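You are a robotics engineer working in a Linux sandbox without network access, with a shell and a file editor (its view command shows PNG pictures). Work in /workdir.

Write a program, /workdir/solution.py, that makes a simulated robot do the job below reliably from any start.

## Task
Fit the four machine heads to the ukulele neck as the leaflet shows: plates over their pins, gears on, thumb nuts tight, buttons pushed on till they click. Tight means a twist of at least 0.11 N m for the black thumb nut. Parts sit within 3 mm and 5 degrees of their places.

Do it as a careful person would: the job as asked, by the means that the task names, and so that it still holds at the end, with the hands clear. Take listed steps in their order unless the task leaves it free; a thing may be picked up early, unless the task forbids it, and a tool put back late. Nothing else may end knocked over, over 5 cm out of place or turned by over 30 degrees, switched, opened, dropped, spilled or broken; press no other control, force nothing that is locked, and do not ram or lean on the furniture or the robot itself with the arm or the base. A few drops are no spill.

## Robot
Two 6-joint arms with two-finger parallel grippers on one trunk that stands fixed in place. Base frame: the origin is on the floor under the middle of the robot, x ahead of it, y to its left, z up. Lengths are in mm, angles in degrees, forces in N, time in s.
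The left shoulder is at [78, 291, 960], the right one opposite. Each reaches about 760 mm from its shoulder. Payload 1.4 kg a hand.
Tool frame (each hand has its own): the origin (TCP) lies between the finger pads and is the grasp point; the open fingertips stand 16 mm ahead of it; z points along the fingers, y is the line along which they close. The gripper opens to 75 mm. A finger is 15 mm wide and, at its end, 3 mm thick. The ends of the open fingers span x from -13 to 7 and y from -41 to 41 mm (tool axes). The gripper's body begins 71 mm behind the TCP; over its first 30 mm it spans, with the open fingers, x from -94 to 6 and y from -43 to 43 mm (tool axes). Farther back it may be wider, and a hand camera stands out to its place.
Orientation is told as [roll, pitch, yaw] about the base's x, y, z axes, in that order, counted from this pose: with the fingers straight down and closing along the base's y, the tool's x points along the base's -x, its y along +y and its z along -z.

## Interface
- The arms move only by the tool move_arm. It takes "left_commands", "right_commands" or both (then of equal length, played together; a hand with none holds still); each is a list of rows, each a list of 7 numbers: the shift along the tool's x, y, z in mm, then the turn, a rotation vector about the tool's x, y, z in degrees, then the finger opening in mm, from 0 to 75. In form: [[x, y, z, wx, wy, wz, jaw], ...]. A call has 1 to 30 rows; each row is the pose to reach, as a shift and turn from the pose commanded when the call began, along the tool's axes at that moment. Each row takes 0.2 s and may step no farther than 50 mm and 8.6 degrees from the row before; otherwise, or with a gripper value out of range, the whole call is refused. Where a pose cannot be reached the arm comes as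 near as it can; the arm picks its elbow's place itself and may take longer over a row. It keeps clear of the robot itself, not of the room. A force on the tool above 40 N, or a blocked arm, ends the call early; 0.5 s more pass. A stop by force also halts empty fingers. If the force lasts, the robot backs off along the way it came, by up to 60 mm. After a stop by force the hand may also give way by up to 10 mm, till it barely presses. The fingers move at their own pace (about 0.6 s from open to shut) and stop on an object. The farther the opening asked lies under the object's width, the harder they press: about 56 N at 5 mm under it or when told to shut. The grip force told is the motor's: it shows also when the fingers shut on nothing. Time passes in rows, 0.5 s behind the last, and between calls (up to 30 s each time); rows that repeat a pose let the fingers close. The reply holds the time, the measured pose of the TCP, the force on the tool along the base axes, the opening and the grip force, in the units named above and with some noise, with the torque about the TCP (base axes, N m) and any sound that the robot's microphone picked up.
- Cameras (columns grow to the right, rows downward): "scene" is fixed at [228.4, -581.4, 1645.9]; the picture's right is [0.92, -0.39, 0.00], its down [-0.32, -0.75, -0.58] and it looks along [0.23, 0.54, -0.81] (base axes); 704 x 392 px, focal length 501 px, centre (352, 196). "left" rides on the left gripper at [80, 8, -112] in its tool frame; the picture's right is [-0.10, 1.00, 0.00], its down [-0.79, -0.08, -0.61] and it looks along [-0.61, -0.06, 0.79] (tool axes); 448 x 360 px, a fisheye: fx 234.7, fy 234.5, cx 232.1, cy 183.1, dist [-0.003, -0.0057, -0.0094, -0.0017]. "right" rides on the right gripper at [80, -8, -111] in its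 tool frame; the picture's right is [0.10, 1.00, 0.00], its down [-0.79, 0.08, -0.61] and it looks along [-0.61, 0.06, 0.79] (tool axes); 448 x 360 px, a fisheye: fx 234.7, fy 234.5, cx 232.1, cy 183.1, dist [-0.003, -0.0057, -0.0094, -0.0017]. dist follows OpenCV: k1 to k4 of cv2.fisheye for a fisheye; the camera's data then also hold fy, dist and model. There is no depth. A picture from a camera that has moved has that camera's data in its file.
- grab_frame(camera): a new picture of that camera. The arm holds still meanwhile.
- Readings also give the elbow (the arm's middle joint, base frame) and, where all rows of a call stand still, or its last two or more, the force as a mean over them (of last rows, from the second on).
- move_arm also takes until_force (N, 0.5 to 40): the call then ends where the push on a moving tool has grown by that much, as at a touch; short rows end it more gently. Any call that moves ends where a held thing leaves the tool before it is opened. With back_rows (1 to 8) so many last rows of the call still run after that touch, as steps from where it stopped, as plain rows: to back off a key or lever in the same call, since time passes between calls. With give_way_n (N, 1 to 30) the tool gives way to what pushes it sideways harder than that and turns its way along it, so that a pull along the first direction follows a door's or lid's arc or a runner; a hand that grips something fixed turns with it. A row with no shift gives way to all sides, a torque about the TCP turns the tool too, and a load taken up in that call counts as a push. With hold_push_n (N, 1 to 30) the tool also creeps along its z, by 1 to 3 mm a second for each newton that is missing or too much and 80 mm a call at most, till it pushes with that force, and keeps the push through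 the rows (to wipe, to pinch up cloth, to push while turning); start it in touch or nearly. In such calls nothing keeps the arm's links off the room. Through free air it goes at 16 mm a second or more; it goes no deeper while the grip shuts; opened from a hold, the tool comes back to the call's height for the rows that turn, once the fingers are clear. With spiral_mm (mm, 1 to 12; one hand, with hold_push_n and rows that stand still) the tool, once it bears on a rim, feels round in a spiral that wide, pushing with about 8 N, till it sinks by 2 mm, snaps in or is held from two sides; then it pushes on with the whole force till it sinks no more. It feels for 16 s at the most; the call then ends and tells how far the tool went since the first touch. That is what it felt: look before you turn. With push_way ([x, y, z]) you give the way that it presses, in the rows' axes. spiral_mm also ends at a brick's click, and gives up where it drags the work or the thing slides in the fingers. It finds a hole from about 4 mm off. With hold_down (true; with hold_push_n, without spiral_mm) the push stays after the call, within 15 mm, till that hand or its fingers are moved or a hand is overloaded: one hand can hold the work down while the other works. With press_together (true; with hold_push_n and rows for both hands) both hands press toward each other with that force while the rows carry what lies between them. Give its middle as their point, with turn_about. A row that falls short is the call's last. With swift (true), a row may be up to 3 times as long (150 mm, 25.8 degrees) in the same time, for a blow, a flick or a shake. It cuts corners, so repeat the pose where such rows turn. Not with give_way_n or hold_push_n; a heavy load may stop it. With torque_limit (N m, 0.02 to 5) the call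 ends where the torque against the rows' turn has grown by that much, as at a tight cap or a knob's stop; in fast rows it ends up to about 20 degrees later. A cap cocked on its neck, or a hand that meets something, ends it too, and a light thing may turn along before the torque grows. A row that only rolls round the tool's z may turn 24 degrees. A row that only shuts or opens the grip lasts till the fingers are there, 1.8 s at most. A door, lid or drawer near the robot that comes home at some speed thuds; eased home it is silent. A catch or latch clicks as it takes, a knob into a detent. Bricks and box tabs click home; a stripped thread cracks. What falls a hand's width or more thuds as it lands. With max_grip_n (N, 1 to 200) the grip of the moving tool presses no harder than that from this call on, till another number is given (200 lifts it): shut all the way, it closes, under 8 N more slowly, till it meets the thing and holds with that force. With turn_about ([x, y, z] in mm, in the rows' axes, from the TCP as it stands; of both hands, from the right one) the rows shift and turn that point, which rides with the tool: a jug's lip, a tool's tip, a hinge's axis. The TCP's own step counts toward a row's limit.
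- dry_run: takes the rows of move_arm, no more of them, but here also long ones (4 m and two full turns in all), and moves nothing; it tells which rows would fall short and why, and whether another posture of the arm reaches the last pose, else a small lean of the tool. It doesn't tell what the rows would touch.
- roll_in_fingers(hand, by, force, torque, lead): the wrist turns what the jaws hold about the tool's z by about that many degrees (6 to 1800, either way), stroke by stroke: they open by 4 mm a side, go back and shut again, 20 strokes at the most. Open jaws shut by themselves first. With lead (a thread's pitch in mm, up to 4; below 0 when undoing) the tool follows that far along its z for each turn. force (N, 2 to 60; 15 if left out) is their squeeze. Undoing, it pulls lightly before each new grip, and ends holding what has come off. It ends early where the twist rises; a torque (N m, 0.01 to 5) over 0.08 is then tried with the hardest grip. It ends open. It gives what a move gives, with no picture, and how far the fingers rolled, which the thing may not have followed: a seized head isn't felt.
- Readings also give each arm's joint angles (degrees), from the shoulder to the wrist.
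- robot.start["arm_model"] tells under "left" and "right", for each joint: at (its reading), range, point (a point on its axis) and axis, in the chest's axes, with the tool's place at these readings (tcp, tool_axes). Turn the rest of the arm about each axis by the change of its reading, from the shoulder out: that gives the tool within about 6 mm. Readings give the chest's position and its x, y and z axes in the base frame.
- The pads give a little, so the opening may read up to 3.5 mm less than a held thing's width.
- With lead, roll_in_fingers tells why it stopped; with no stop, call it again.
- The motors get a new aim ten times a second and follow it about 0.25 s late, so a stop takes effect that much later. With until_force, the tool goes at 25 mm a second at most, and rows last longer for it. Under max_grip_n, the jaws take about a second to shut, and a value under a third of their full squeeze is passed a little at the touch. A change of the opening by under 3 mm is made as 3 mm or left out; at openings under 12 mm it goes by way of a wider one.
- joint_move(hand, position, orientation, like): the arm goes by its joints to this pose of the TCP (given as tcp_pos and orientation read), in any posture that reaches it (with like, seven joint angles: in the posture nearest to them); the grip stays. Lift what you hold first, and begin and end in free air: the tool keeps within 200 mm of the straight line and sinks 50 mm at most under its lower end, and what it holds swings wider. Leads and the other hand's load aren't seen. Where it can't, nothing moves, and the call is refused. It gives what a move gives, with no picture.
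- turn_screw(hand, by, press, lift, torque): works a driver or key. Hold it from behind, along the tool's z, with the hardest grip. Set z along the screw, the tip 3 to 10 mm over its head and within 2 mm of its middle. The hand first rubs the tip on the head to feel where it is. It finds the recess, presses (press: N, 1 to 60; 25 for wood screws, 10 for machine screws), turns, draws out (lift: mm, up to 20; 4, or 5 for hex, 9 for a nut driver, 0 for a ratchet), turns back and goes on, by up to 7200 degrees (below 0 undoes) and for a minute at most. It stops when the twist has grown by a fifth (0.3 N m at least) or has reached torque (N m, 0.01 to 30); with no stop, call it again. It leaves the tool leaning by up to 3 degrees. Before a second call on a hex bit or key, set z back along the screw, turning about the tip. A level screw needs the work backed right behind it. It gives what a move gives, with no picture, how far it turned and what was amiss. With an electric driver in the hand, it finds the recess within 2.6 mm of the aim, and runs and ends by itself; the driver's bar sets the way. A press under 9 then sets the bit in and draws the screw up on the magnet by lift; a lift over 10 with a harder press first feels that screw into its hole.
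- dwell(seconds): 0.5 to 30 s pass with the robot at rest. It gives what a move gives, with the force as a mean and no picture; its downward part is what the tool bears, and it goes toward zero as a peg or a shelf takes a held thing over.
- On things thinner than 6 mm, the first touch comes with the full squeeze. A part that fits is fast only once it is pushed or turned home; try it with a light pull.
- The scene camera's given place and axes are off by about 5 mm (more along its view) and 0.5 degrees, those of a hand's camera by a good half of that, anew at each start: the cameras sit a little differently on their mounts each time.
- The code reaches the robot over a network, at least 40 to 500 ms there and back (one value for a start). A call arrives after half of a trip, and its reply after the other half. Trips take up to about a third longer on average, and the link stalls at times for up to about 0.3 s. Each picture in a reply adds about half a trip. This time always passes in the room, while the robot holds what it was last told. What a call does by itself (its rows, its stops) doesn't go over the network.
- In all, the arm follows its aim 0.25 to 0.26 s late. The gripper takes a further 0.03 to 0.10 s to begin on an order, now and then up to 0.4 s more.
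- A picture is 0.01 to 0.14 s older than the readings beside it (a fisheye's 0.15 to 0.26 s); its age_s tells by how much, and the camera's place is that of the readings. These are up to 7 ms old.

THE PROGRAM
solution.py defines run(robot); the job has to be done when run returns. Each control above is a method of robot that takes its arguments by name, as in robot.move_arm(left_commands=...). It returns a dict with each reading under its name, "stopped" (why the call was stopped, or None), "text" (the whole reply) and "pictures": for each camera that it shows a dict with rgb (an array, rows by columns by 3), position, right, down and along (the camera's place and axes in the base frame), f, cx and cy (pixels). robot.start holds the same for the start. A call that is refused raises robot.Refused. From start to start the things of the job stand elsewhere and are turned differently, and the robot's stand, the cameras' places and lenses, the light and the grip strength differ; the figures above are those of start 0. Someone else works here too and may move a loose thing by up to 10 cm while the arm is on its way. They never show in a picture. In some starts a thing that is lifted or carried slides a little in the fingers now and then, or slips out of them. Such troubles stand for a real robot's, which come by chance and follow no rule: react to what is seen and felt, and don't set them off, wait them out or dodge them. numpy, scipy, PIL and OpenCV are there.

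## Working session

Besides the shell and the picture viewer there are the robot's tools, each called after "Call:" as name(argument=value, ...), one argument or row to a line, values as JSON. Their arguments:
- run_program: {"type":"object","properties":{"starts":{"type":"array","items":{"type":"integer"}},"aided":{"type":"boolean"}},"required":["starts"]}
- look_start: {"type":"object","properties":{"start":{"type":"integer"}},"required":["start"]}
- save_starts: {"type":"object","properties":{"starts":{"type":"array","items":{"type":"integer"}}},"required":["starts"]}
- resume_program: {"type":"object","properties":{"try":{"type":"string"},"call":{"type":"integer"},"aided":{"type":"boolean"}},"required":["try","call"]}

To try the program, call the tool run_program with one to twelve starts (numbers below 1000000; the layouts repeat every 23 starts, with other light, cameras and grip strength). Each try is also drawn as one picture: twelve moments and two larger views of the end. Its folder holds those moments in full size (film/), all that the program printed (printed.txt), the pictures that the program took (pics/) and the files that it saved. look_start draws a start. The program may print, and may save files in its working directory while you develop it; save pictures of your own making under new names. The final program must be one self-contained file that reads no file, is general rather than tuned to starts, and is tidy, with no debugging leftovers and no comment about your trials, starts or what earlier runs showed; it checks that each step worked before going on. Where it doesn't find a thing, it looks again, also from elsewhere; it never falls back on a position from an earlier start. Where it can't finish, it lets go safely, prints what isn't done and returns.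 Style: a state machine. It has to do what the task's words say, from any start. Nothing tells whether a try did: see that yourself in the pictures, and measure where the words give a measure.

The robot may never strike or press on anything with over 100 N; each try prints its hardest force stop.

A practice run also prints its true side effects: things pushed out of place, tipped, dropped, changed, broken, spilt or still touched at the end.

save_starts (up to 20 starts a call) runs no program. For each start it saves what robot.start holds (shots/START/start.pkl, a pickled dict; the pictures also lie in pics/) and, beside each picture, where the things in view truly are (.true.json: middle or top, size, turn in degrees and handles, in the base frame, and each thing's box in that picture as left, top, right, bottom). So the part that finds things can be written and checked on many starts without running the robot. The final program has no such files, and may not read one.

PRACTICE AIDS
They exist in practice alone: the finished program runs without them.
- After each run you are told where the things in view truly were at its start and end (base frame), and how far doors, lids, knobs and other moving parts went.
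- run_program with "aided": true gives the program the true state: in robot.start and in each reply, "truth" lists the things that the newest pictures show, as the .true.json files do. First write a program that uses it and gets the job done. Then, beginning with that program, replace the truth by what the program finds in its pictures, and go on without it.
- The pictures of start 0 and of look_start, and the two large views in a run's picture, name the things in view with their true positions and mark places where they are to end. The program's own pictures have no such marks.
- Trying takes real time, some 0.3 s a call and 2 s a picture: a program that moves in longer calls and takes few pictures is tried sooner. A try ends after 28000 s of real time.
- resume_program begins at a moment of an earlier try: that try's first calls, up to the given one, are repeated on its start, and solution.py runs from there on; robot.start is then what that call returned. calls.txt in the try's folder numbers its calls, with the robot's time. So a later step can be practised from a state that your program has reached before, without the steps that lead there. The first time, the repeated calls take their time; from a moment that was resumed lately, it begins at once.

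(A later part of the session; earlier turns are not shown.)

```bash
cd /workdir && cat dev/src/82_slide.py dev/src/85_skills.py dev/src/86_stock.py
```

```text
# --------------------------------------------------------------- sliding parts out of corners

@dataclass
class Slide:
    """An arm's pose with a fingertip on a part's top, that point of the tool, and the way to go."""
    arm: Arm
    hand: np.ndarray
    toe: np.ndarray
    shift: np.ndarray
    cost: float


def pokes(arm, place):
    """The shut hand in all manner of attitudes with its lowest corner at a place, and those corners."""
    options = grid(np.arange(-50, 71, 5), span(45, 11), span(110, 22))
    hands = spin(2, bearing(place - arm.linkage.foot)) @ spin(1, 180 - options[:, 0]) @ spin(0, options[:, 1]) @ spin(2, options[:, 2])
    toes = SHUT_TOES[carry(hands, SHUT_TOES)[..., 2].argmin(1)]
    return frame(place) @ hands @ frame(-toes), toes


def free_shifts(shop, part):
    """Shifts along the bench by which a part meets nothing and ends on bare wood."""
    angles, lengths = np.radians(HEADINGS), np.arange(10, 201, 10)
    shifts = np.c_[np.cos(angles), np.sin(angles), 0 * angles][:, None] * lengths[:, None]
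    rim = carry(part.pose, part.shape.corners)[::1 + len(part.shape.corners) // 40]
    points = np.concatenate([np.zeros((len(angles), 1, 3)), shifts], 1)[:, :, None] + rim
    local = carry(inverse(shop.neck.pose), points)
    room = np.minimum(shop.distances(points), box_distance(local[..., :2], (-30, -400), (30, 90)))
    for other in shop.parts:
        if other is not part and other.parent is shop.bench and other.trust > 0.4:
            local = carry(inverse(other.pose), points)[..., :2]
            room = np.minimum(room, box_distance(local, other.shape.corners.min(0)[:2], other.shape.corners.max(0)[:2]))
    room = room.min(-1)
    free = np.cumprod(room[:, 1:] > np.minimum(room[:, :1] - 1, 5), axis=1) > 0
    free &= shop.heights.at(shop.heights.spread(shop.heights.bare), part.middle + shifts) > part.shape.radius
    return shifts[free & np.isin(lengths, (30, 50, 70, 100, 130, 160, 200))]


def plan_slide(shop, part):
    """The best way to slide a part, with a fingertip on its top, to where a hand can take it."""
    shifts, best = free_shifts(shop, part), Slide(None, None, None, None, np.inf)
    if not len(shifts):
        return best
    after = np.linalg.norm(shifts, axis=1) / 25 + np.max(
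        [grasp_costs(shop, part, frame(shifts * share) @ part.pose, finished=True).min((0, 2, 3)) for share in (0.8, 1)], axis=0)
    for arm in shop.arms:
        hands, toes = pokes(arm, carry(part.pose, KINDS[part.kind].top))
        first = awkwardness(shop, arm, [hands, raised(hands, 20)], 0, part) + (180 - lean_of(hands)) / 15
        kept = np.argsort(first)[:min(np.isfinite(first).sum(), 60)]
        for number in np.argsort(after)[:30]:
            if len(kept) and first.min() + after[number] < best.cost:
                ways = [frame(shifts[number] * share) @ hands[kept] for share in np.linspace(0, 1, 6)]
                cost = awkwardness(shop, arm, ways + [raised(ways[-1], 20)], 0, part) + first[kept] + after[number]
                if cost.min() < best.cost:
                    best = Slide(arm, hands[kept[cost.argmin()]], toes[kept[cost.argmin()]], shifts[number], cost.min())
    return best


def drag(shop, part, plan, shift):
    """Put the fingertip on the part and draw it along. A nut is pressed behind its middle, so that it doesn't tip."""
    arm = plan.arm
    place = carry(part.pose, KINDS[part.kind].top) - 4 * (part.kind == "nut") * unit(shift)
    hand = frame(place - carry(plan.hand, plan.toe)) @ plan.hand
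    arm.glide(raised(hand, 4))
    arm.glide(hand, plan.toe, 3 * DOWN)
    note("poke", carry(inverse(part.pose) @ arm.pose, plan.toe), arm.force)  # dev
    shares = np.linspace(0, 1, int(np.linalg.norm(shift) / 5) + 2)
    q = arm.model.joints_for(frame(np.outer(shares, shift)) @ hand)
    arm.play([row + arm.strain(row, plan.toe, 3.5 * DOWN + 1.2 * unit(shift)) for row in q])
    moved = (carry(arm.pose, plan.toe) - place) * (1, 1, 0)
    note("slid", moved, shift, arm.force)  # dev
    lay(shop, part, frame(moved) @ part.pose, 2)
    arm.move([arm.model.q])
    arm.lift(22)


def slide(shop, part, plan):
    """Slide a part in strides, looking after each whether it has come along."""
    goal, stride = part.middle + plan.shift, 25 if part.kind == "nut" else 70
    for _ in range(int(np.linalg.norm(plan.shift) / stride) + 3):
        left = (goal - part.middle) * (1, 1, 0)
        if np.linalg.norm(left) < 10:
            return
        drag(shop, part, plan, unit(left) * min(np.linalg.norm(left), stride))
        view = shop.look(plan.arm)
        if not shop.measure(view, part, slack=slack_of(part, 3 * ON_BENCH)) and shop.shows(view, part):
            raise Missing(f"the {KINDS[part.kind].name} has not come along")


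def wanted_room(shop, button, homes):
    """How far the leaflet should go back for a hand to bring the buttons to their homes; 42 mm at most."""
    local, costs = shop.leaflet.local, []
    for distance in (0, 20, 32, 42):
        shop.leaflet.local = local @ flat(distance, 0)
        cost = grasp_costs(shop, button, homes, KINDS["button"].entry).min((0, 2, 3)).max()
        costs.append((min(cost, 60) + 6 * (distance > 0) + distance / 10, distance))
    shop.leaflet.local = local
    return min(costs)[1]


def push_leaflet(shop, arm, distance):
    """Push the leaflet back a little with the shut fingers on its middle."""
    leaflet = shop.leaflet
    place, way = carry(leaflet.pose @ spin(1, 30), (0, 0, 100)), leaflet.pose[:3, 0]
    hand = hand_pose(place, bearing(way), 38)
    before = frame(-20 * way - 15 * DOWN) @ hand
    shop.park(shop.other(arm))
    shop.travel(arm, before, 0)
    shop.look(arm)
    for depth in range(-10, distance + 25, 5):
        arm.glide(frame(depth * way) @ hand)
        moved = (carry(arm.pose, TIP) - place) @ way
        note("LEAF", depth, moved, arm.force)  # dev
        if moved > distance - 4 or np.linalg.norm(arm.force) > 9:
            break
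    leaflet.put(shop.bench, leaflet.seen_from(shop.bench) @ flat(max(moved, 0), 0), [3, 3, 0, 0, 0, 1.5])
    arm.glide(before, step=8)
    shop.measure(shop.look(arm), leaflet, 0.4)
    note("LEAFLET", twist_of(leaflet.seen_from(shop.neck)))  # dev


# ------------------------------------------------------------------------------------- skills

DOWN = np.array([0.0, 0.0, -1.0])
ON_BENCH = np.array([3, 3, 0, 0, 0, 8.0])
AS_TAKEN = np.array([0.7, 0.4, 0.4, 0.8, 0.8, 1.5])
IN_HAND = np.array([2.5, 1, 2.5, 3, 8, 5.0])
ON_SEAT = np.array([0.4, 0.4, 0.3, 0.5, 0.5, 1.5])
OFF_SEAT = np.array([2, 2, 5, 5, 5, 5.0])


class Missing(Trouble):
    """A part is not where it was last seen."""


def slack_of(part, slack):
    """A round part's turn about its own axis doesn't show."""
    return slack * (1, 1, 1, 1, 1, not KINDS[part.kind].is_round)


def lay(shop, part, pose, doubt):
    """From now on the part lies flat on the bench near this pose."""
    local = inverse(shop.bench.pose) @ pose
    part.put(shop.bench, flat(*local[:2, 3], 0, yaw_of(local)), slack_of(part, ON_BENCH * doubt))


def hand_for(arm, pose):
    """The hand's pose that gives its part this pose."""
    return pose @ inverse(arm.held.seen_from(arm.model))


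def touch_down(shop, arm, pose, level):
    """Lower the fingers' ends on to something at a level over the bench, and learn the hand's height."""
    toe = TOES[carry(pose, TOES)[:, 2].argmin()]
    for _ in range(3):
        arm.glide(pose, toe, 2.5 * DOWN)
        if arm.model.pose_at(arm.aimed_joints)[2, 3] < arm.pose[2, 3] - 1.5 or arm.force[2] > 1.5:
            break
        pose = raised(pose, -3)
    above = carry(arm.pose, toe)[2] - shop.bench.pose[2, 3] - level
    if above > 4.5:
        raise Trouble("the fingers came down on top of something")
    shop.note_touch(arm.model, toe, shop.bench, level)


def pick(shop, part, grasp):
    arm, kind = grasp.arm, KINDS[part.kind]
    arm.move([arm.model.joints_for(raised(grasp.pose(part.kind, part.pose), 15 - kind.pinch[2]))], kind.opening, settle=True)
    view = shop.look(arm)
    if not shop.measure(view, part, slack=slack_of(part, ON_BENCH)) and shop.shows(view, part) and not part.is_shy:
        raise Missing(f"the {kind.name} has gone")
    if part.parent is shop.bench:
        level = kind.pinch[2] * (part.kind == "plate")
        touch_down(shop, arm, raised(grasp.pose(part.kind, part.pose), level - kind.pinch[2]), level)
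    arm.glide(grasp.pose(part.kind, part.pose))
    note("pick off", twist_of(inverse(grasp.pose(part.kind, part.pose)) @ arm.pose))  # dev
    arm.set_jaw(kind.width + 4, kind.width - 1, 0, 0, 0)
    note("gap", arm.gap, arm.reply[arm.side + "_finger_force"])  # dev
    if not -4 < arm.gap - kind.width < 2.5:
        raise Trouble(f"the fingers did not close on the {kind.name}")
    take_over(arm, part, grasp.turn)


def take_over(arm, part, turn):
    """The part is in the fingers: they have centred it and turned it square."""
    kind, hand = KINDS[part.kind], arm.pose
    pinch = carry(part.pose, kind.pinch)
    pinch -= hand[:3, 1] * ((pinch - hand[:3, 3]) @ hand[:3, 1])
    heading = np.degrees(np.arctan2(-hand[0, 1], hand[1, 1]))
    pose = flat(*pinch, heading - (0 if kind.is_round else turn)) @ frame(-np.array(kind.pinch))
    arm.held, arm.hold = part, inverse(hand) @ pose
    part.put(arm.model, arm.hold, slack_of(part, AS_TAKEN))


def check_hold(shop, arm):
    """Look at the held part, and at the neck if it shows. Returns the view, if the part is made out."""
    part = arm.held
    if not holds(arm):
        raise Missing(f"the {KINDS[part.kind].name} has slipped out")
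    view = shop.look(arm)
    if part.kind != "button":
        return view if shop.measure(view, part, 0.4, 10, slack_of(part, IN_HAND)) else None
    # A button's gloss misleads every picture alike, so they must not add up against how it was taken.
    part.put(arm.model, arm.hold, AS_TAKEN)
    if shop.measure(view, part, 0.55, 10):
        return view
    if shop.measure(view, part, 0.75, 10, IN_HAND):
        arm.hold = part.seen_from(arm.model)
        return view
    return None


def holds(arm):
    return arm.held is not None and arm.gap > KINDS[arm.held.kind].width - 5


def let_go(shop, arm, parent, opening):
    part, arm.held = arm.held, None
    if part is not None:
        part.hand_over(parent)
    q = arm.model.q
    arm.play([q] * 5, [arm.jaw, arm.jaw, opening, opening, opening], max_grip_n=200)
    arm.lift(18)


def set_down(shop, arm, goal):
    """Lay the held part on the bench."""
    part = arm.held
    shop.travel(arm, hand_for(arm, raised(goal, 25)))
    check_hold(shop, arm)
    arm.glide(hand_for(arm, goal), carry(part.seen_from(arm.model), KINDS[part.kind].pinch), 3 * DOWN, step=4)
    note("set down at", part.seen_from(shop.bench)[2, 3], arm.force)  # dev
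    let_go(shop, arm, shop.bench, KINDS[part.kind].opening)
    lay(shop, part, part.pose, 0.5)


def offset(shop, part, home):
    """The part's twist from its home, which is told in the neck's frame."""
    return twist_of(inverse(home) @ part.seen_from(shop.neck))


def line_up(shop, arm, goal):
    """Bring the held part to a pose in the neck's frame, looking and correcting."""
    seen = False
    for attempt in range(4):
        view = check_hold(shop, arm)
        seen |= view is not None
        off = offset(shop, arm.held, goal)
        note("line up", seen, off, arm.held.doubt(shop.neck))  # dev
        if view and view.anchored and attempt and np.linalg.norm(off[:3]) < 1.8:
            return
        hand = hand_for(arm, shop.neck.pose @ goal)
        if np.linalg.norm(off[3:]) > 15 or arm.linkage.spare(arm.model.joints_for(hand)) < 1:
            raise Trouble("the part has shifted too far in the fingers")
        arm.glide(hand)
    if not seen:
        raise Trouble("the part can't be made out in the fingers")


def lower(shop, arm, home, height, force=0, aside=(0, 0)):
    """Bring the held part to a height over its home and press. Returns the height that it gets to."""
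    point = arm.held.seen_from(arm.model)[:3, 3]
    arm.glide(hand_for(arm, shop.neck.pose @ flat(*aside, height) @ home), point, force * DOWN)
    note("lower", height, force, offset(shop, arm.held, home), arm.force)  # dev
    return offset(shop, arm.held, home)[2]


def ring(count, radius):
    """Places to try, the first in the middle, then ever farther out."""
    turns = np.arange(count)
    return radius * np.sqrt(turns / (count - 1))[:, None] * np.c_[np.cos(2.4 * turns), np.sin(2.4 * turns)]


def thread(shop, arm, home):
    """Get the held part's hole over the tip of its post, lifting off and looking again where it misses."""
    kind = KINDS[arm.held.kind]
    for aside in ring(7, 2.5):
        if lower(shop, arm, home, kind.threaded, 3 * (kind.name == "thumb nut"), aside) < kind.threaded + kind.margin:
            return
        lower(shop, arm, home, kind.entry[2] - 1)
        check_hold(shop, arm)
    raise Trouble(f"the {kind.name} misses its post")


def work_down(shop, arm, home, height, attempt, lean=6, press=2.0, drag=2.5):
    """Coax the held part past what it has caught on at a height."""
    angle = 2.4 * attempt
    way = arm.pose[:3, 1] * np.cos(angle) + np.cross(arm.pose[:3, 1], DOWN) * np.sin(angle)
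    goal = hand_for(arm, shop.neck.pose @ raised(home, height))
    arm.coax(goal, arm.held.seen_from(arm.model)[:3, 3], press * DOWN, drag * way, lean, True)
    note("coax", attempt, offset(shop, arm.held, home), arm.force)  # dev
    return offset(shop, arm.held, home)[2]


def sink(shop, arm, home):
    """Get the held part past the shoulder of its post and down to its home."""
    kind = KINDS[arm.held.kind]
    shoulder = SHOULDER - kind.home[2]
    height = lower(shop, arm, home, shoulder - 3.5)
    for attempt in range(6):
        if height < shoulder - 2:
            return lower(shop, arm, home, 0, 3)
        height = work_down(shop, arm, home, shoulder - 1, attempt)
    raise Trouble(f"the {kind.name} does not go down its post")


def draw_off(shop, arm, home):
    """Draw the held part back the way it went on. False if it is fast."""
    entry = np.array(KINDS[arm.held.kind].entry)
    way = (shop.neck.pose @ home)[:3, :3] @ unit(entry)
    for _ in range(2):
        left = np.linalg.norm(entry) + 4 - offset(shop, arm.held, home)[:3] @ unit(entry)
        if left < 4:
            return True
        arm.glide(arm.within_reach(frame(left * way) @ arm.pose), arm.held.seen_from(arm.model)[:3, 3])
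    return offset(shop, arm.held, home)[:3] @ unit(entry) > np.linalg.norm(entry) - 4


def sits_well(shop, part, home):
    off = offset(shop, part, home)
    note("AFTER", part.kind, off)  # dev
    return np.linalg.norm(off[:2]) < 2.5 and off[2] < KINDS[part.kind].rest + 2 and np.linalg.norm(slack_of(part, off)[3:]) < 4.5


def inspect(shop, arm, part, home):
    """Look at a part that was let go at its home, if need be from elsewhere too.

    Returns "seated" once a view says so, "amiss" if two views agree on that, else "unseen"."""
    rest, amiss = raised(home, KINDS[part.kind].rest), 0
    for attempt in range(4):
        if attempt:
            poses, options = viewpoints(shop, arm, carry(shop.neck.pose @ home, (0, 0, 0)), (150, 180), 95)
            if len(poses):
                shop.travel(arm, poses[shop.random.integers(len(poses))], 50)
        part.put(shop.neck, rest, slack_of(part, ON_SEAT))
        if shop.measure(shop.look(arm), part, slack=slack_of(part, OFF_SEAT)):
            if sits_well(shop, part, home):
                return "seated"
            amiss += 1
            if amiss == 2:
                return "amiss"
    part.put(shop.neck, rest, slack_of(part, ON_SEAT))
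    return "unseen"


# ------------------------------------------------------------------------------- keeping stock

def adopt(shop, part, find, doubt):
    part.kind, part.shape = find.kind, find.shape
    lay(shop, part, find.pose, doubt)


def take_stock(shop, views, kinds, centre, reach):
    """Note the parts that the views show round a place. Returns the likely ones among them."""
    found = []
    for find in detect(shop, views, kinds, centre, reach):
        part = shop.part_at(find.middle, find.kind)
        if part is None:
            part = Thing(shop.belief, find.kind, find.shape, shop.bench, np.eye(4), np.zeros(6))
            shop.parts.append(part)
        elif part.parent is not shop.bench or (part.kind != find.kind and part.trust > find.support):
            continue
        part.trust = find.support
        adopt(shop, part, find, 1)
        found.append(part)
    shop.heights.leave_out(shop.loose(KINDS, 0.6))
    return [part for part in found if part.trust > 0.5]


def look_round(shop, kinds, centre, reach, enough):
    """Take new views of the bench round a place, with one arm and then the other, until they show enough."""
    cells = bench_cells(shop)
    cells = cells[np.linalg.norm(cells[:, :2] - centre[:2], axis=1) < reach]
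    wanted, views, found = np.full(len(cells), 3.0), [], []
    for arm in shop.nearest_first(centre):
        shop.park(shop.other(arm))
        views += cover(shop, arm, cells, wanted, 2 + reach // 150, shop.random.uniform(130, 190))
        found = take_stock(shop, views, kinds, centre, reach)
        note("FOUND", *[(part.kind, round(float(part.trust), 2), *part.middle[:2].round().tolist()) for part in found])  # dev
        if enough(found):
            break
    return found


def confirm(shop, view, part, doubt=1):
    """Make sure from close by that a part lies where it is thought to, which way up, and how it is turned."""
    if not shop.shows(view, part):
        return part.is_shy
    seen = shop.measure(view, part, slack=doubt * lying_doubt(shop, part))
    find = appraise(shop, [view], part.kind, part.pose[:3, 3])
    note("confirm", part.kind, find.support, find.snugness, twist_of(inverse(part.pose) @ find.pose), find.shape is part.shape)  # dev
    turned = not KINDS[part.kind].is_round and abs(wrap(yaw_of(find.pose) - yaw_of(part.pose))) > 15
    if (turned or find.shape is not part.shape) and find.support > 0.7:
        adopt(shop, part, find, 0.5)
    return find.support > (0.35 if seen else 0.6) or part.is_shy


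def resting_place(shop, arm):
    """A level pose on a bare spot of the bench to which the hand can bring what it holds."""
    part = arm.held
    spots = free_spots(shop, part)
    options = grid(np.arange(len(spots)), HEADINGS)
    poses = spot_poses(shop, part, spots, options)
    hands = hand_for(arm, poses)
    cost = awkwardness(shop, arm, [hands, raised(hands, HOVER)], KINDS[part.kind].opening, part)
    if not np.isfinite(cost.min(initial=np.inf)):
        raise Trouble("there is no place to lay the part down")
    return poses[(cost + np.linalg.norm(twist_of(inverse(arm.pose) @ hands), axis=1) / 100).argmin()]
```

```bash
cd /workdir && cat dev/src/87_nut.py dev/src/88_button.py
```

```text
# ---------------------------------------------------------------------------- turning the nuts

class NutTurner:
    """Turns a thumb nut with the fingers, stroke by stroke, sweeping just over the worm."""

    HEIGHT, STEP, OPENING = 13.0, 12, 29
    LIGHT_GRIP = 15  # slips on the nut before it can harm the thread
    SEATED_TWIST, TIGHT_TWIST = 0.1, 0.25  # as read, with the wrist's friction in them

    def __init__(self, shop, nut, home):
        self.shop, self.nut, self.home = shop, nut, home
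        self.arm, self.tilt, self.arc = self.best_arc()
        note("ARC", self.arm.side, self.tilt, self.arc[[0, -1]])  # dev

    def hands(self, headings, tilt, rise=0):
        return grip_pose(carry(self.shop.neck.pose, (*self.home[:2, 3], self.HEIGHT + rise)), headings, tilt)

    def best_arc(self):
        """The arm, the tilt and the headings, clockwise, for long strokes with an upright hand."""
        headings = np.arange(204, -205, -self.STEP)
        hands = self.hands(headings, TILTS[:, None])
        arcs = []
        for arm in self.shop.arms:
            good = awkwardness(self.shop, arm, [hands, raised(hands, 25)], self.OPENING, self.nut) < 8
            for tilt, row in zip(TILTS, good):
                for first, last in np.flatnonzero(np.diff(np.r_[0, row, 0])).reshape(-1, 2):
                    trim = max(last - first - 15, 0) // 2
                    arc = headings[first + trim:last - trim]
                    if len(arc) > 3:
                        arcs.append((np.log(len(arc) - 2) - (tilt / 30) ** 2, arm, tilt, arc))
        if not arcs:
            raise Trouble("no hand can turn the nut")
        return max(arcs, key=lambda arc: arc[0])[1:]

    def postures(self, headings, rise=0, press=0):
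        q = self.arm.model.joints_for(self.hands(headings, self.tilt, rise))
        return q + np.array([self.arm.strain(row, TIP, press * DOWN) for row in q])

    def arrive(self):
        """See the nut from both ends of the arc, which also teaches the arm's errors along it."""
        self.shop.park(self.shop.other(self.arm))
        for heading in self.arc[[-1, 0]]:
            self.shop.travel(self.arm, self.hands(heading, self.tilt, 26), self.OPENING)
            self.height()

    def height(self):
        """How high over its home the nut is seen; infinite if it doesn't show."""
        self.shop.belief.loosen(self.nut, [0, 0, 1.5, 0, 0, 0])
        seen = self.shop.measure(self.shop.look(self.arm), self.nut, 0.4)
        note("HEIGHT", seen, offset(self.shop, self.nut, self.home))  # dev
        return offset(self.shop, self.nut, self.home)[2] if seen else np.inf

    def straddle(self):
        """Have the open fingers either side of the nut, at the arc's beginning."""
        goal = self.hands(self.arc[0], self.tilt)
        for _ in range(3):
            off = carry(self.arm.pose, TIP) - carry(goal, TIP)
            note("straddle", off)  # dev
            if np.linalg.norm(off[:2]) < 2.5 and abs(off[2]) < 1.8:
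                return
            self.arm.glide(goal)

    def stroke(self, grip):
        """Turn through the arc and come back open. Returns the twist at its end."""
        self.straddle()
        arm = self.arm
        rows = [arm.aimed_joints] * 5 + list(self.postures(self.arc[1:], press=1.5))
        slipped = arm.send(rows, 0, max_grip_n=grip, swift=True)
        twist, gap = arm.torque[2], arm.gap
        note("STROKE", "gap", gap, slipped, arm.force, arm.torque, arm.model.lag[5], arm.reply.get("heard"))  # dev
        self.go_back()
        if not slipped and abs(gap - KINDS["nut"].width) > 4:
            raise Missing("the thumb nut is not between the fingers")
        return np.inf if slipped else twist

    def go_back(self):
        arm = self.arm
        now = np.linalg.norm(self.postures(self.arc) - arm.model.q, axis=1).argmin()
        back = self.postures(np.linspace(self.arc[now], self.arc[0], now * 3 // 4 + 2), rise=2.5)
        rows = [arm.model.q] * 3 + list(back) + arm.rocked(self.postures(self.arc[:1]), count=7)
        arm.play(rows, self.OPENING, max_grip_n=200, swift=True)

    def back_off(self):
        """Undo a nut that has caught askew by about a turn."""
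        for strokes in (360 // abs(self.arc[0] - self.arc[-1]) + 1, 0):
            self.arc = self.arc[::-1]
            self.go_back()
            for _ in range(strokes):
                self.stroke(200)

    def run_down(self):
        """Turn until the nut bears on the gear."""
        early = 0
        for count in range(4300 // (self.arc[0] - self.arc[-1])):
            stiff = self.stroke(self.LIGHT_GRIP) > self.SEATED_TWIST
            height = self.height() if stiff or count % 5 == 4 else np.inf
            if height < (1.2 if stiff else -0.3):
                return
            early = early + 1 if stiff and 3 < height < np.inf else 0
            if early == 3:
                self.back_off()
        raise Trouble("the thumb nut does not run down")

    def tighten(self):
        """Turn with the full grip by a few degrees at a time until the twist is felt twice running."""
        self.straddle()
        arm, felt = self.arm, 0
        arm.set_jaw(20, 0, 0, 0)
        for q in self.postures(np.arange(self.arc[0], self.arc[-1], -3), press=1):
            if felt == 2 or arm.send([q]) or abs(arm.gap - KINDS["nut"].width) > 4.5:
                break
            felt = felt + 1 if arm.torque[2] > self.TIGHT_TWIST else 0
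            note("TIGHTEN", arm.torque, arm.gap, arm.model.lag[5], arm.reply.get("heard"))  # dev
        if felt < 2:
            self.go_back()
        else:
            let_go(self.shop, arm, None, self.OPENING)
        return felt == 2


# ------------------------------------------------------------------------ pushing the buttons on

class ButtonPusher:
    """Finds the shaft with the held button's socket and pushes the button home."""

    MOUTH = -9.3  # how far from its home the button meets the shaft's end
    PUSHES = (13, 18, 24)

    def __init__(self, shop, arm, plate):
        self.shop, self.arm, self.plate, self.button = shop, arm, plate, arm.held

    @property
    def home(self):
        return button_home(self.shop, self.plate)

    @property
    def off(self):
        return offset(self.shop, self.button, self.home)

    @property
    def socket(self):
        return carry(self.button.seen_from(self.arm.model), (13.5, 0, 4.5))

    def along(self, force):
        return force * (self.shop.neck.pose @ self.home)[:3, 0]

    def hand(self, depth):
        return hand_for(self.arm, self.shop.neck.pose @ self.home @ flat(depth, 0))

    def go(self, depth, force=0):
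        self.arm.glide(self.hand(depth), self.socket, self.along(force))
        note("BUTTON", depth, force, self.off, self.arm.force)  # dev
        return self.off

    def sight(self):
        view = check_hold(self.shop, self.arm)
        if view:
            self.shop.measure(view, self.plate, 0.5, shape=SHAFT)
        note("SHAFT", twist_of(self.plate.seen_from(self.shop.neck)), self.off)  # dev

    def slant(self, attempt):
        """The way to tip the button, which changes from try to try, and as much lean as the arm allows."""
        axes = (self.shop.neck.pose @ self.home)[:3, :3]
        corners = np.roll(grid([0], (0.6, -0.6), (0.8, -0.8)), -attempt, axis=0) @ axes.T
        for lean, tipping in itertools.product((7, 4, 0), corners):
            hands = np.array([leaned(self.hand(self.MOUTH + depth), self.socket, axes[:, 0], tipping, lean) for depth in (-4, 8)])
            if self.arm.linkage.spare(self.arm.model.joints_for(hands)).min() > 1.5:
                return tipping, lean
        raise Trouble("the shaft is beyond the arm's reach")

    def offer(self, attempt):
        """Set the socket askew on a corner of the shaft's end and coax it on."""
        arm, ahead = self.arm, self.along(1)
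        tipping, lean = self.slant(attempt)

        def beside(depth):
            return frame(-1.4 * tipping) @ self.hand(depth)

        arm.glide(leaned(beside(self.MOUTH - 4), self.socket, ahead, tipping, lean), self.socket)
        for depth in self.MOUTH + np.array([4, 8]):
            arm.glide(leaned(beside(depth), self.socket, ahead, tipping, lean), self.socket)
            lag = ahead @ (carry(beside(depth), self.socket) - carry(arm.pose, self.socket))
            note("askew", lean, depth, lag, arm.force)  # dev
            if lag > 2:
                break
        arm.coax(beside(depth - lag + 1.5), self.socket, 1.2 * ahead, 1.2 * tipping, lean, False)
        note("OFFER", attempt, self.off, arm.force)  # dev
        return self.off[0] > self.MOUTH + 2.5 and np.abs(self.off[1:3]).max() < 4 and self.is_captive()

    def is_captive(self):
        """Whether the shaft keeps the button from following the hand sideways."""
        hand, axes, places = self.arm.pose, (self.shop.neck.pose @ self.home)[:3, :3], []
        for way in (1, -1):
            self.arm.glide(frame(axes @ (1, 5 * way, 3 * way)) @ hand, self.socket)
            places.append(self.off[1:3])
        note("captive", places[0] - places[1])  # dev
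        return np.linalg.norm(places[0] - places[1]) < 5

    def withdraw(self):
        """Back straight off the shaft, or away from beside it."""
        arm = self.arm
        arm.glide(frame(self.along(self.MOUTH - 6 - self.off[0])) @ arm.pose, self.socket)

    def enter(self):
        for attempt in range(8):
            self.sight()
            if self.offer(attempt):
                return
            self.withdraw()
        raise Trouble("the button's socket does not find the shaft")

    def push(self):
        """Push in ever harder pulses until it clicks; without a click, try it with a light pull."""
        arm = self.arm
        self.go(-2, 2)
        for force in self.PUSHES:
            q = arm.model.joints_for(self.hand(self.off[0]))
            strain = arm.strain(q, self.socket, self.along(force))
            rising = np.linspace(0, 1, int(np.abs(strain).max() / 5) + 3)
            rows = list(q + np.outer(np.r_[rising, 1, 1, 1, rising[:0:-1], 2 / force], strain))
            arm.send(arm.between(rows[:1]) + rows[1:])
            note("PUSH", force, self.off, arm.reply.get("heard"), arm.reply["stopped"])  # dev
            if any(sound in str(arm.reply.get("heard")) for sound in ("snap", "click")):
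                return
        depth = self.off[0]
        if self.go(depth - 3, -2.5)[0] < depth - 3:
            raise Trouble("the button has not clicked")


def button_home(shop, plate):
    seat = plate.seen_from(shop.neck)
    return flat(*seat[:2, 3], 0, yaw_of(seat)) @ frame(KINDS["button"].home)
```

```bash
cd /workdir && cat dev/src/90_machine.py
```

```text
# --------------------------------------------------------------------------- the state machine

@dataclass
class Step:
    """One part to fit on one seat. Its part is the one that sits there so far."""
    kind: str
    seat: int
    part: Thing = None
    done: bool = False
    setbacks: float = 0


class Job:
    """Each state is a method that does one thing, checks it and returns the next state."""

    PATIENCE = 8

    def __init__(self, robot):
        self.shop = Shop(robot)
        self.steps = {(kind, seat): Step(kind, seat) for kind in KINDS for seat in range(len(SEATS))}
        self.step, self.arm = self.steps["plate", 0], self.shop.arms[0]
        self.part = self.plan = self.goal = None
        self.aside, self.mishaps = False, 0

    def run(self):
        state = self.survey
        while state is not None:
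            note("STATE", state.__name__)  # dev
            try:
                state = state()
            except Trouble as trouble:
                print(f"{state.__name__}: {trouble}")
                note("TROUBLE", trouble)  # dev
                state = self.after_trouble(state)

    def after_trouble(self, state):
        if state == self.finish:
            return self.report
        if state not in (self.survey, self.recover, self.put_back):
            self.setback(1)
            return self.recover
        self.mishaps += 1
        if self.mishaps >= 4:
            return self.finish
        return self.survey if state == self.survey else self.recover

    def setback(self, weight):
        if not self.aside:
            self.step.setbacks += weight
        if self.part is not None:
            self.part.balks += weight

    @property
    def home(self):
        """Where the present step's part belongs, in the neck's frame."""
        plate = self.steps["plate", self.step.seat].part
        if self.step.kind == "button" and plate is not None:
            return button_home(self.shop, plate)
        return SEATS[self.step.seat] @ frame(KINDS[self.step.kind].home)

    def is_due(self, step):
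        below = list(KINDS)[:list(KINDS).index(step.kind)]
        return not step.done and step.setbacks < self.PATIENCE and all(self.steps[kind, step.seat].done for kind in below)

    def lacking(self, kind):
        return sum(step.kind == kind and step.part is None for step in self.steps.values())

    def likeliest(self, kind):
        """The loose parts of a kind that are still needed."""
        return sorted(self.shop.loose([kind]), key=lambda part: 0.05 * part.balks - part.trust)[:self.lacking(kind)]

    # ---- getting ready

    def survey(self):
        shop = self.shop

        def unsure():
            return [kind for kind in KINDS if len(shop.loose([kind], 0.6)) < self.lacking(kind)]

        survey(shop)
        take_stock(shop, shop.survey, KINDS, shop.neck.pose[:3, 3], 480)
        if unsure():
            look_round(shop, unsure(), shop.neck.pose[:3, 3], 480, lambda found: not unsure())
        note("SURVEYED", *[(part.kind, round(float(part.trust), 2), *part.middle[:2].round().tolist()) for part in shop.parts])  # dev
        return self.make_room

    def make_room(self):
        """The leaflet may stand too close behind the neck for a hand to get at the far shafts."""
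        shop = self.shop
        homes = shop.neck.pose @ np.array(SEATS[2:]) @ frame(KINDS["button"].home)
        for button in self.likeliest("button")[:1]:
            distance = wanted_room(shop, button, homes)
            if distance:
                self.arm = shop.nearest_first(shop.leaflet.pose[:3, 3])[0]
                push_leaflet(shop, self.arm, distance)
        return self.choose

    def choose(self):
        """Take up the next step. Parts that the shafts would shut in are moved aside before the first."""
        shop, self.mishaps = self.shop, 0
        cramped = [part for kind in KINDS for part in self.likeliest(kind) if not shop.fitted and part.balks < 2
                   and shop.beside_neck(part.middle) < 45 and taking_costs(shop, part, True).min() > 14]
        self.aside = bool(cramped)
        if cramped:
            self.part = min(cramped, key=lambda part: taking_costs(shop, part).min())
            self.step = self.steps[self.part.kind, 0]
            return self.approach
        step = self.step = next((step for step in self.steps.values() if self.is_due(step)), None)
        if step is None:
            return self.finish
        self.part, self.goal = step.part, self.home
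        if step.part is not None:
            return self.check

        def bother(part):
            direct = plan_move(shop, part, shop.neck.pose @ self.home, stops=False).cost
            return min(direct, 40) + min(taking_costs(shop, part).min(), 30) + 10 * (part.balks - part.trust)

        self.part = min(self.likeliest(step.kind), key=bother, default=None)
        return self.search if self.part is None else self.approach

    # ---- finding

    def search(self):
        """No part of the kind is known any more: look over the whole bench again."""
        self.setback(1)
        if not look_round(self.shop, [self.step.kind], self.shop.neck.pose[:3, 3], 480, bool):
            self.setback(2)
            print(f"search: no {KINDS[self.step.kind].name} is to be seen")
        return self.choose

    def approach(self):
        """Hover over the part and make sure of its kind and its pose."""
        shop, part = self.shop, self.part
        if self.step.setbacks >= self.PATIENCE:
            return self.choose
        shop.heights.leave_out([part] if part.trust > 0.55 else [])
        plan = self.plan = plan_move(shop, part, shop.neck.pose @ self.home, int(part.balks), aside=self.aside)
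        note("PLAN", part.kind, "aside" if self.aside else self.step.seat, part.middle, plan.grasp.arm.side, plan.grasp.turn, plan.grasp.tilt, plan.direct, plan.cost, plan.taking, plan.goal[:3, 3], yaw_of(plan.goal))  # dev
        if part.parent is shop.bench and not (plan.taking < 25 and np.isfinite(plan.cost)):
            way_out = plan_slide(shop, part)
            note("SLIDE", way_out.cost, way_out.shift)  # dev
            if way_out.cost < (plan.taking + 5 if np.isfinite(plan.cost) else np.inf):
                self.plan = way_out
                return self.slide_out
        if not np.isfinite(plan.cost):
            raise Trouble(f"no hand can take the {KINDS[part.kind].name}")
        return self.hover(plan.grasp.arm, raised(plan.grasp.pose(part.kind, part.pose), HOVER), KINDS[part.kind].opening) or self.pick

    def hover(self, arm, pose, opening):
        """Go over the part and look. Returns the state to go on with if it doesn't lie as planned."""
        shop, part, before = self.shop, self.part, self.part.pose
        self.arm = arm
        shop.park(shop.other(arm))
        shop.travel(arm, pose, opening)
        if part.parent is shop.bench and not confirm(shop, shop.look(arm), part):
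            return self.find_again
        change = twist_of(inverse(before) @ part.pose)
        if np.linalg.norm(change[:3]) > 15 or abs(change[5]) > 12:
            self.setback(0.25)
            return self.choose if self.aside else self.approach
        return None

    def find_again(self):
        """The part does not show where it was: look round that place. If it is there after all, it is shy."""
        shop, part, place = self.shop, self.part, self.part.middle
        known = shop.loose([part.kind])
        self.setback(0.5)

        def enough(found):
            return any(other is part or other not in known for other in found)

        found = look_round(shop, [part.kind], place, 150, enough)
        if part in found:
            part.is_shy = np.linalg.norm(part.middle - place) < 8 and part.trust > 0.6
        else:
            shop.parts.remove(part)
        return self.choose

    # ---- moving parts

    def slide_out(self):
        """No hand gets round the part where it lies: slide it out with a fingertip."""
        self.setback(0.5)
        instead = self.hover(self.plan.arm, raised(self.plan.hand, 22), 0)
        if instead is None:
            slide(self.shop, self.part, self.plan)
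        return instead or self.choose

    def pick(self):
        shop, plan, is_round = self.shop, self.plan, KINDS[self.part.kind].is_round
        self.goal = plan.goal @ spin(2, plan.grasp.turn * is_round)
        if plan.direct:
            self.goal = self.home @ spin(2, yaw_of(inverse(shop.neck.pose @ self.home) @ self.goal) * is_round)
        pick(shop, self.part, plan.grasp)
        if self.step.part is self.part:
            self.step.part = None
            if not draw_off(shop, self.arm, self.home):
                self.goal = self.home
                return self.release
        self.arm.move([self.arm.model.joints_for(self.arm.within_reach(raised(self.arm.pose, HOVER)))], step=12)
        return self.bring if plan.direct else self.restage

    def restage(self):
        """Lay the part down where it can be taken in a better way."""
        set_down(self.shop, self.arm, self.goal)
        self.setback(0.4)
        return self.choose if self.aside else self.approach

    def bring(self):
        shop, arm = self.shop, self.arm
        entry = self.goal @ frame(KINDS[self.part.kind].entry)
        shop.travel(arm, hand_for(arm, shop.neck.pose @ raised(entry, 12)))
        line_up(shop, arm, entry)
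        return self.push_on if self.part.kind == "button" else self.put_on

    # ---- fitting

    def put_on(self):
        thread(self.shop, self.arm, self.goal)
        if self.part.kind != "nut":
            sink(self.shop, self.arm, self.goal)
        return self.release

    def push_on(self):
        pusher = ButtonPusher(self.shop, self.arm, self.steps["plate", self.step.seat].part)
        pusher.enter()
        pusher.push()
        self.goal = pusher.home
        return self.release

    def release(self):
        self.step.part = self.part
        self.shop.fitted.add((self.step.kind, self.step.seat))
        let_go(self.shop, self.arm, self.shop.neck, KINDS[self.part.kind].opening - 3)
        return self.check

    def check(self):
        """See whether the part sits in its place. If it sits amiss, take it again."""
        shop, part = self.shop, self.part
        verdict = inspect(shop, self.arm, part, self.goal)
        if verdict == "amiss":
            print(f"check: the {KINDS[part.kind].name} sits amiss")
            self.setback(1)
            return self.approach
        if verdict == "unseen" and self.has_fallen():
            print(f"check: the {KINDS[part.kind].name} has come off")
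            self.setback(1)
            shop.parts.remove(part)
            self.step.part = None
            return self.choose
        if part.kind == "nut":
            return self.tighten
        self.step.done = True
        return self.choose

    def has_fallen(self):
        """Whether one more part of the kind lies near the seat than before."""
        known = self.shop.loose([self.part.kind])
        found = look_round(self.shop, [self.part.kind], self.part.middle, 150, lambda found: set(found) - set(known))
        return any(part not in known and part.trust > 0.65 for part in found)

    def tighten(self):
        shop = self.shop
        turner = NutTurner(shop, self.part, self.goal)
        self.arm = turner.arm
        turner.arrive()
        turner.run_down()
        if not any(turner.tighten() for _ in range(3)):
            raise Trouble("the thumb nut does not get tight")
        self.step.done = True
        self.steps["plate", self.step.seat].part.put(shop.neck, SEATS[self.step.seat], [0.4, 0.4, 0, 0, 0, 2])
        return self.choose

    # ---- troubles and the end

    def recover(self):
        """Free the hand, and lay down or find again what it held."""
        shop, arm = self.shop, self.arm
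        if holds(arm):
            return self.put_back
        lost = arm.held is not None
        if lost or shop.clearance(arm, arm.model.q, arm.gap) < 8:
            let_go(shop, arm, shop.bench, max(arm.gap, KINDS[self.step.kind].opening))
        if lost:
            lay(shop, self.part, self.part.pose, 1)
        return self.find_again if self.part is not None and self.part.parent is shop.bench and (lost or self.part.balks > 1) else self.choose

    def put_back(self):
        """Take the held part off the neck, if it comes off, and lay it on the bench."""
        shop, arm = self.shop, self.arm
        if np.linalg.norm(offset(shop, self.part, self.home)[:3]) < 25 and not draw_off(shop, arm, self.home):
            return self.release
        arm.lift(15)
        set_down(shop, arm, resting_place(shop, arm))
        return self.choose

    def finish(self):
        for arm in self.shop.arms:
            if holds(arm):
                set_down(self.shop, arm, resting_place(self.shop, arm))
            self.shop.park(arm)
        return self.report

    def report(self):
        undone = [f"{KINDS[step.kind].name} {step.seat + 1}" for step in self.steps.values() if not step.done]
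        print("Not done: " + ", ".join(undone) if undone else "All four machine heads are fitted.")


def run(robot):
    Job(robot).run()
```

```bash
cd /workdir && cat dev/ed.py dev/build.py dev/hook.py dev/x_guard.py dev/lib.py dev/refresh.py dev/t1.py
```

```text
def sub(p,*pairs):
    import glob
    p=glob.glob('/workdir/dev/src/'+p+'*')[0];s=open(p).read()
    for a,b in zip(pairs[::2],pairs[1::2]):
        assert s.count(a)==1,(p,a,s.count(a));s=s.replace(a,b)
    open(p,'w').write(s)
def cut(p,a,b,new):
    import glob
    p=glob.glob('/workdir/dev/src/'+p+'*')[0];s=open(p).read()
    assert s.count(a)==1,(p,a,s.count(a));i=s.index(a);j=s.index(b,i+1) if b else len(s)
    open(p,'w').write(s[:i]+new+s[j:])
import sys,glob,re
def source(extra=(),dev=True,upto='99'):
    s=''.join(open(f).read() for f in sorted(glob.glob('/workdir/dev/src/*.py')) if f.split('/')[-1][:2]<=upto)
    if not dev: return ''.join(l for l in s.splitlines(True) if not l.rstrip().endswith('# dev'))
    return s+''.join('\n\n'+open(f).read() for f in extra)
if __name__=='__main__':
    a=sys.argv[1:]
    open('/workdir/solution.py','w').write(source(dev=False) if a==['final'] else source(a+['/workdir/dev/hook.py']))
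import pickle as _pickle, traceback as _tb, time as _time
_LOG=[];_NOTES=open('notes.txt','w')
def note(*a):
    print(f'[{len(_LOG)} t={_LOG[-1][2].get("t",0) if _LOG and _LOG[-1][2] else 0:.0f}]',*[np.round(x,2) if isinstance(x,(np.ndarray,float)) else x for x in a],file=_NOTES,flush=True)
def trace(tag,*a):
    if tag=='sight':
        name,tr,g,off,cov,sur,good=a
        if g.count>=8: note('  see',name,'ok' if good else 'NO',f'sup {g.support:.2f} n {g.count} sur {sur:.1f}',off)
    else: note(tag,*a)
class _Rec:
    def __init__(s,r): s._r=r;s.start=r.start;s.Refused=r.Refused
    def __getattr__(s,name):
        def call(**k):
            try: out=getattr(s._r,name)(**k)
            except s._r.Refused as e:
                _LOG.append((name,k,{'refused':str(e)}));raise
            rec={a:b for a,b in out.items() if a!='pictures'}
            if out.get('pictures'): rec['pictures']={c:{a:b for a,b in p.items() if a!='rgb'} for c,p in out['pictures'].items()}
            if 't' not in rec and _LOG: rec['t']=_LOG[-1][2].get('t',0)
            _LOG.append((name,k,rec));return out
        return call
_run=run
def run(robot):
    np.set_printoptions(suppress=True,precision=2,linewidth=200)
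    t0=_time.process_time()
    try: _run(_Rec(robot))
    finally:
        _pickle.dump((robot.start,_LOG),open('log.pkl','wb'))
        print(f'cpu {_time.process_time()-t0:.0f}')
_after=Job.after_trouble;_choose=Job.choose
def _guard(self):
    t=_LOG[-1][2].get('t',0)
    return getattr(self,'n',0)>8 or t>4200
def after_trouble(self,state):
    self.n=getattr(self,'n',0)+1
    return self.report if _guard(self) else _after(self,state)
def choose(self):
    return self.finish if _guard(self) else _choose(self)
Job.after_trouble=after_trouble;Job.choose=choose
import os;os.environ.setdefault("OMP_NUM_THREADS","1");os.environ.setdefault("OPENBLAS_NUM_THREADS","1")
import sys,json,pickle,time,os,glob
sys.path.insert(0,'/workdir/dev')
from build import source
from mont import mont
_own=os.environ.get('SOL')
if _own: exec(compile(open(glob.glob(f'/workdir/runs/{_own}*')[0]+'/solution.py').read().split('import pickle as _pickle')[0],'own.py','exec'))
else: exec(compile(source(),'solution.py','exec'))
np.set_printoptions(suppress=True,precision=2,linewidth=190)
_LOG=[(0,0,{})]
def note(*a,**k): pass
def trace(*a,**k): pass
def overlay(rgb,uv,size=380,cols=None,half=None):
    m=(uv.min(0)+uv.max(0))/2;h=half or np.clip(np.ptp(uv,axis=0).max()/2+8,20,230);z=size/2/h
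    M=np.array([[-z,0,size/2+z*m[0]],[0,-z,size/2+z*m[1]]]);im=cv2.warpAffine(np.ascontiguousarray(rgb[...,::-1]),M,(size,size),flags=cv2.INTER_CUBIC)
    for i,p in enumerate(uv@M[:,:2].T+M[:,2]):
        if cols is not False: cv2.circle(im,tuple((p*16).astype(int)),18,(0,255,0) if cols is None else cols[i],-1,cv2.LINE_AA,4)
    return im
def show(tr,pose,size=380,half=None,dots=True):
    P,N,M=tr.outline(pose)
    rgb=(255*(tr.picture.light/255)**(1/2.2)).round().astype(np.uint8)
    if len(P)<2: return cv2.resize(rgb[::-1,::-1,::-1],(size,size))
    uv,n=tr.pixels(pose,P,N);d,w=tr.picture.edges(uv,n,M,1.5)
    return overlay(rgb,uv,size,dots and [(0,255,0) if a>.3 and abs(b)<1.2 else (255,0,255) for a,b in zip(w,d)],half)
def sheet(ims,cols=5,path='/workdir/out/m.png'):
    ims=list(ims)
    while len(ims)%cols and len(ims)>cols: ims.append(0*ims[0])
    cv2.imwrite(path,np.vstack([np.hstack(ims[i:i+cols]) for i in range(0,len(ims),cols)]))
def label(im,text):
    for k,t in enumerate(text.split('\n')): cv2.putText(im,t,(3,14+15*k),0,.45,(255,255,0),1,cv2.LINE_AA)
    return im
def cases(pattern='*',**want):
    return [c for f in sorted(glob.glob(f'/workdir/out/cases/{pattern}.pkl')) for c in pickle.load(open(f,'rb')) if all(c[k]==v for k,v in want.items())]
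def case_tracker(c,shape):
    pic=Picture(dict(c['data'],rgb=cv2.imread(c['file'])[...,::-1].copy()),c['colour'])
    table=dict(SHAPES,NECK=NECK,LEAFLET=LEAFLET,PLATFORM=PLATFORM,fingers=finger_shape(round(c['gap'],1)))
    return Tracker(pic,shape,[(table[n],p) for n,p in c['screens']])
def plot(series,size=(250,230),title='',lim=None):
    "series: list of (x,y) arrays"
    im=np.full((size[1],size[0],3),40,np.uint8);X=np.concatenate([np.ravel(s[0]) for s in series]);Y=np.concatenate([np.ravel(s[1]) for s in series])
    lo,hi=(np.array([X.min(),Y.min()]),np.array([X.max(),Y.max()])) if lim is None else map(np.array,lim)
    f=lambda x,y:np.c_[10+(x-lo[0])/(hi[0]-lo[0]+1e-9)*(size[0]-20),size[1]-10-(y-lo[1])/(hi[1]-lo[1]+1e-9)*(size[1]-45)].astype(np.int32)
    cv2.polylines(im,[f(np.array([lo[0],hi[0]]),np.zeros(2)),f(np.zeros(2),np.array([lo[1],hi[1]]))],False,(90,90,90))
    for (x,y),c in zip(series,itertools.cycle([(0,255,0),(0,160,255),(255,200,0),(255,0,255),(255,255,255),(0,0,255)])):
        p=f(np.asarray(x),np.asarray(y));cv2.polylines(im,[p],False,c,1,cv2.LINE_AA)
        for a in p: cv2.circle(im,tuple(map(int,a)),2,c,-1)
    cv2.rectangle(im,(0,0),size,(0,0,0),2)
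    return label(im,f'{title}\nx {lo[0]:.1f}..{hi[0]:.1f} y {lo[1]:.2f}..{hi[1]:.2f}')
def load_shop(layout):
    "a shop as surveyed, without views"
    s=pickle.load(open(f'/workdir/out/shops/{layout}.pkl','rb'))
    class R: start=s['start']
    shop=Shop(R())
    for k,v in s['arms'].items(): shop.belief.mean[shop.belief.blocks[k]]=v
    shop.bench=Thing(shop.belief,'bench',None,None,s['bench'],np.zeros(6))
    shop.neck=Thing(shop.belief,'neck',NECK,shop.bench,inverse(s['bench'])@s['neck'],np.zeros(6))
    shop.leaflet=Thing(shop.belief,'leaflet',LEAFLET,shop.bench,inverse(s['bench'])@s['leaflet'],np.zeros(6))
    for kind,pose,trust in s['parts']:
        p=Thing(shop.belief,kind,SHAPES[kind],shop.bench,inverse(s['bench'])@pose,np.zeros(6));p.trust=trust;shop.parts.append(p)
    shop.heights=Heights.__new__(Heights);shop.heights.__dict__.update(s['heights'])
    return shop
NAMES={'machine head':'plate','brass gear':'gear','black thumb nut':'nut','tuning button':'button'}
def truths(layout):
    out={}
    for f in glob.glob(f'/workdir/shots/{layout}/pics/*.true.json'):
        d=json.load(open(f));d=d if isinstance(d,list) else next(v for v in d.values() if isinstance(v,list))
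        for t in d: out[t['name'],tuple(t['centre'])]=t
    return list(out.values())
def load_views(layout,when='late'):
    s=pickle.load(open(f'/workdir/out/shops/v{layout}.pkl','rb'));w=s[when]
    class R: start=s['start']
    shop=Shop(R())
    for k,v in w['arms'].items(): shop.belief.mean[shop.belief.blocks[k]]=v
    shop.bench=Thing(shop.belief,'bench',None,None,w['bench'],np.zeros(6))
    shop.neck=Thing(shop.belief,'neck',NECK,shop.bench,inverse(w['bench'])@w['neck'],np.zeros(6))
    for c in s['views'][:w['count']]:
        arm=shop.arms[SIDES.index(c['side'])];v=View(Picture(dict(c['data'],rgb=cv2.imread(c['file'])[...,::-1].copy()),c['colour']),arm)
        v.q=c['q'];v.fingers=finger_shape(round(c['gap'],1));v.n=c['n'];shop.survey.append(v)
    return shop
from lib import *
import sys
for L in map(int,sys.argv[1:]):
    t=time.time();shop=load_views(L);find_leaflet(shop);shop.heights=Heights(shop);shop.heights.leave_out([])
    take_stock(shop,shop.survey,KINDS,shop.neck.pose[:3,3],480)
    state=dict(start=shop.robot.start,mean=shop.belief.mean,
        arms={(a.side,n):shop.belief.mean[shop.belief.blocks[a.side,n]] for a in shop.arms for n in ArmModel.DOUBTS},
        bench=shop.bench.pose,neck=shop.neck.pose,leaflet=shop.leaflet.pose,parts=[(p.kind,p.pose,p.trust) for p in shop.parts],
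        heights={k:v for k,v in shop.heights.__dict__.items()})
    pickle.dump(state,open(f'/workdir/out/shops/{L}.pkl','wb'));print(L,round(time.time()-t),flush=True)
from lib import *
for L in range(23):
    shop=load_shop(L);T=[t for t in truths(L)]
    tp=[t for t in T if t['name'] in NAMES]
    # rigid fit
    A,B=[],[]
    for t in tp:
        c=[p for p in shop.parts if p.kind==NAMES[t['name']] and p.trust>.5]
        if c:
            p=min(c,key=lambda p:np.linalg.norm(p.middle[:2]-t['centre'][:2]))
            if np.linalg.norm(p.middle[:2]-t['centre'][:2])<35: A.append(t['centre'][:2]);B.append(p.middle[:2])
    M=np.linalg.lstsq(np.c_[A,np.ones(len(A))],np.array(B),rcond=None)[0]
    used=set();miss=[];tr={k:[] for k in KINDS}
    for t in tp:
        x=np.r_[t['centre'][:2],1]@M;c=[p for p in shop.parts if np.linalg.norm(p.middle[:2]-x)<10]
        if c and c[0].kind==NAMES[t['name']]:
            used.add(c[0]);tr[c[0].kind].append(c[0].trust)
            if c[0].kind in('plate','button') and abs(wrap(yaw_of(c[0].pose)-t['yaw']-90))>12: miss.append(('yaw',c[0].kind,round(wrap(yaw_of(c[0].pose)-t['yaw']-90))))
        else: miss.append((t['name'],t['centre'][:2],[p.kind for p in c]))
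    extra=[]
    for p in shop.parts:
        if p not in used and p.trust>.55:
            near=[t['name'] for t in T if np.linalg.norm(np.r_[t['centre'][:2],1]@M-p.middle[:2])<15]
            extra.append((p.kind,round(float(p.trust),2),p.middle[:2].round().astype(int).tolist(),*near))
    print(L,len(tp),'neck',shop.neck.pose[:3,3].round(),round(yaw_of(shop.neck.pose)),'min',{k:round(float(min(v)),2) for k,v in tr.items()},'MISS',miss,'EXTRA',extra)
```

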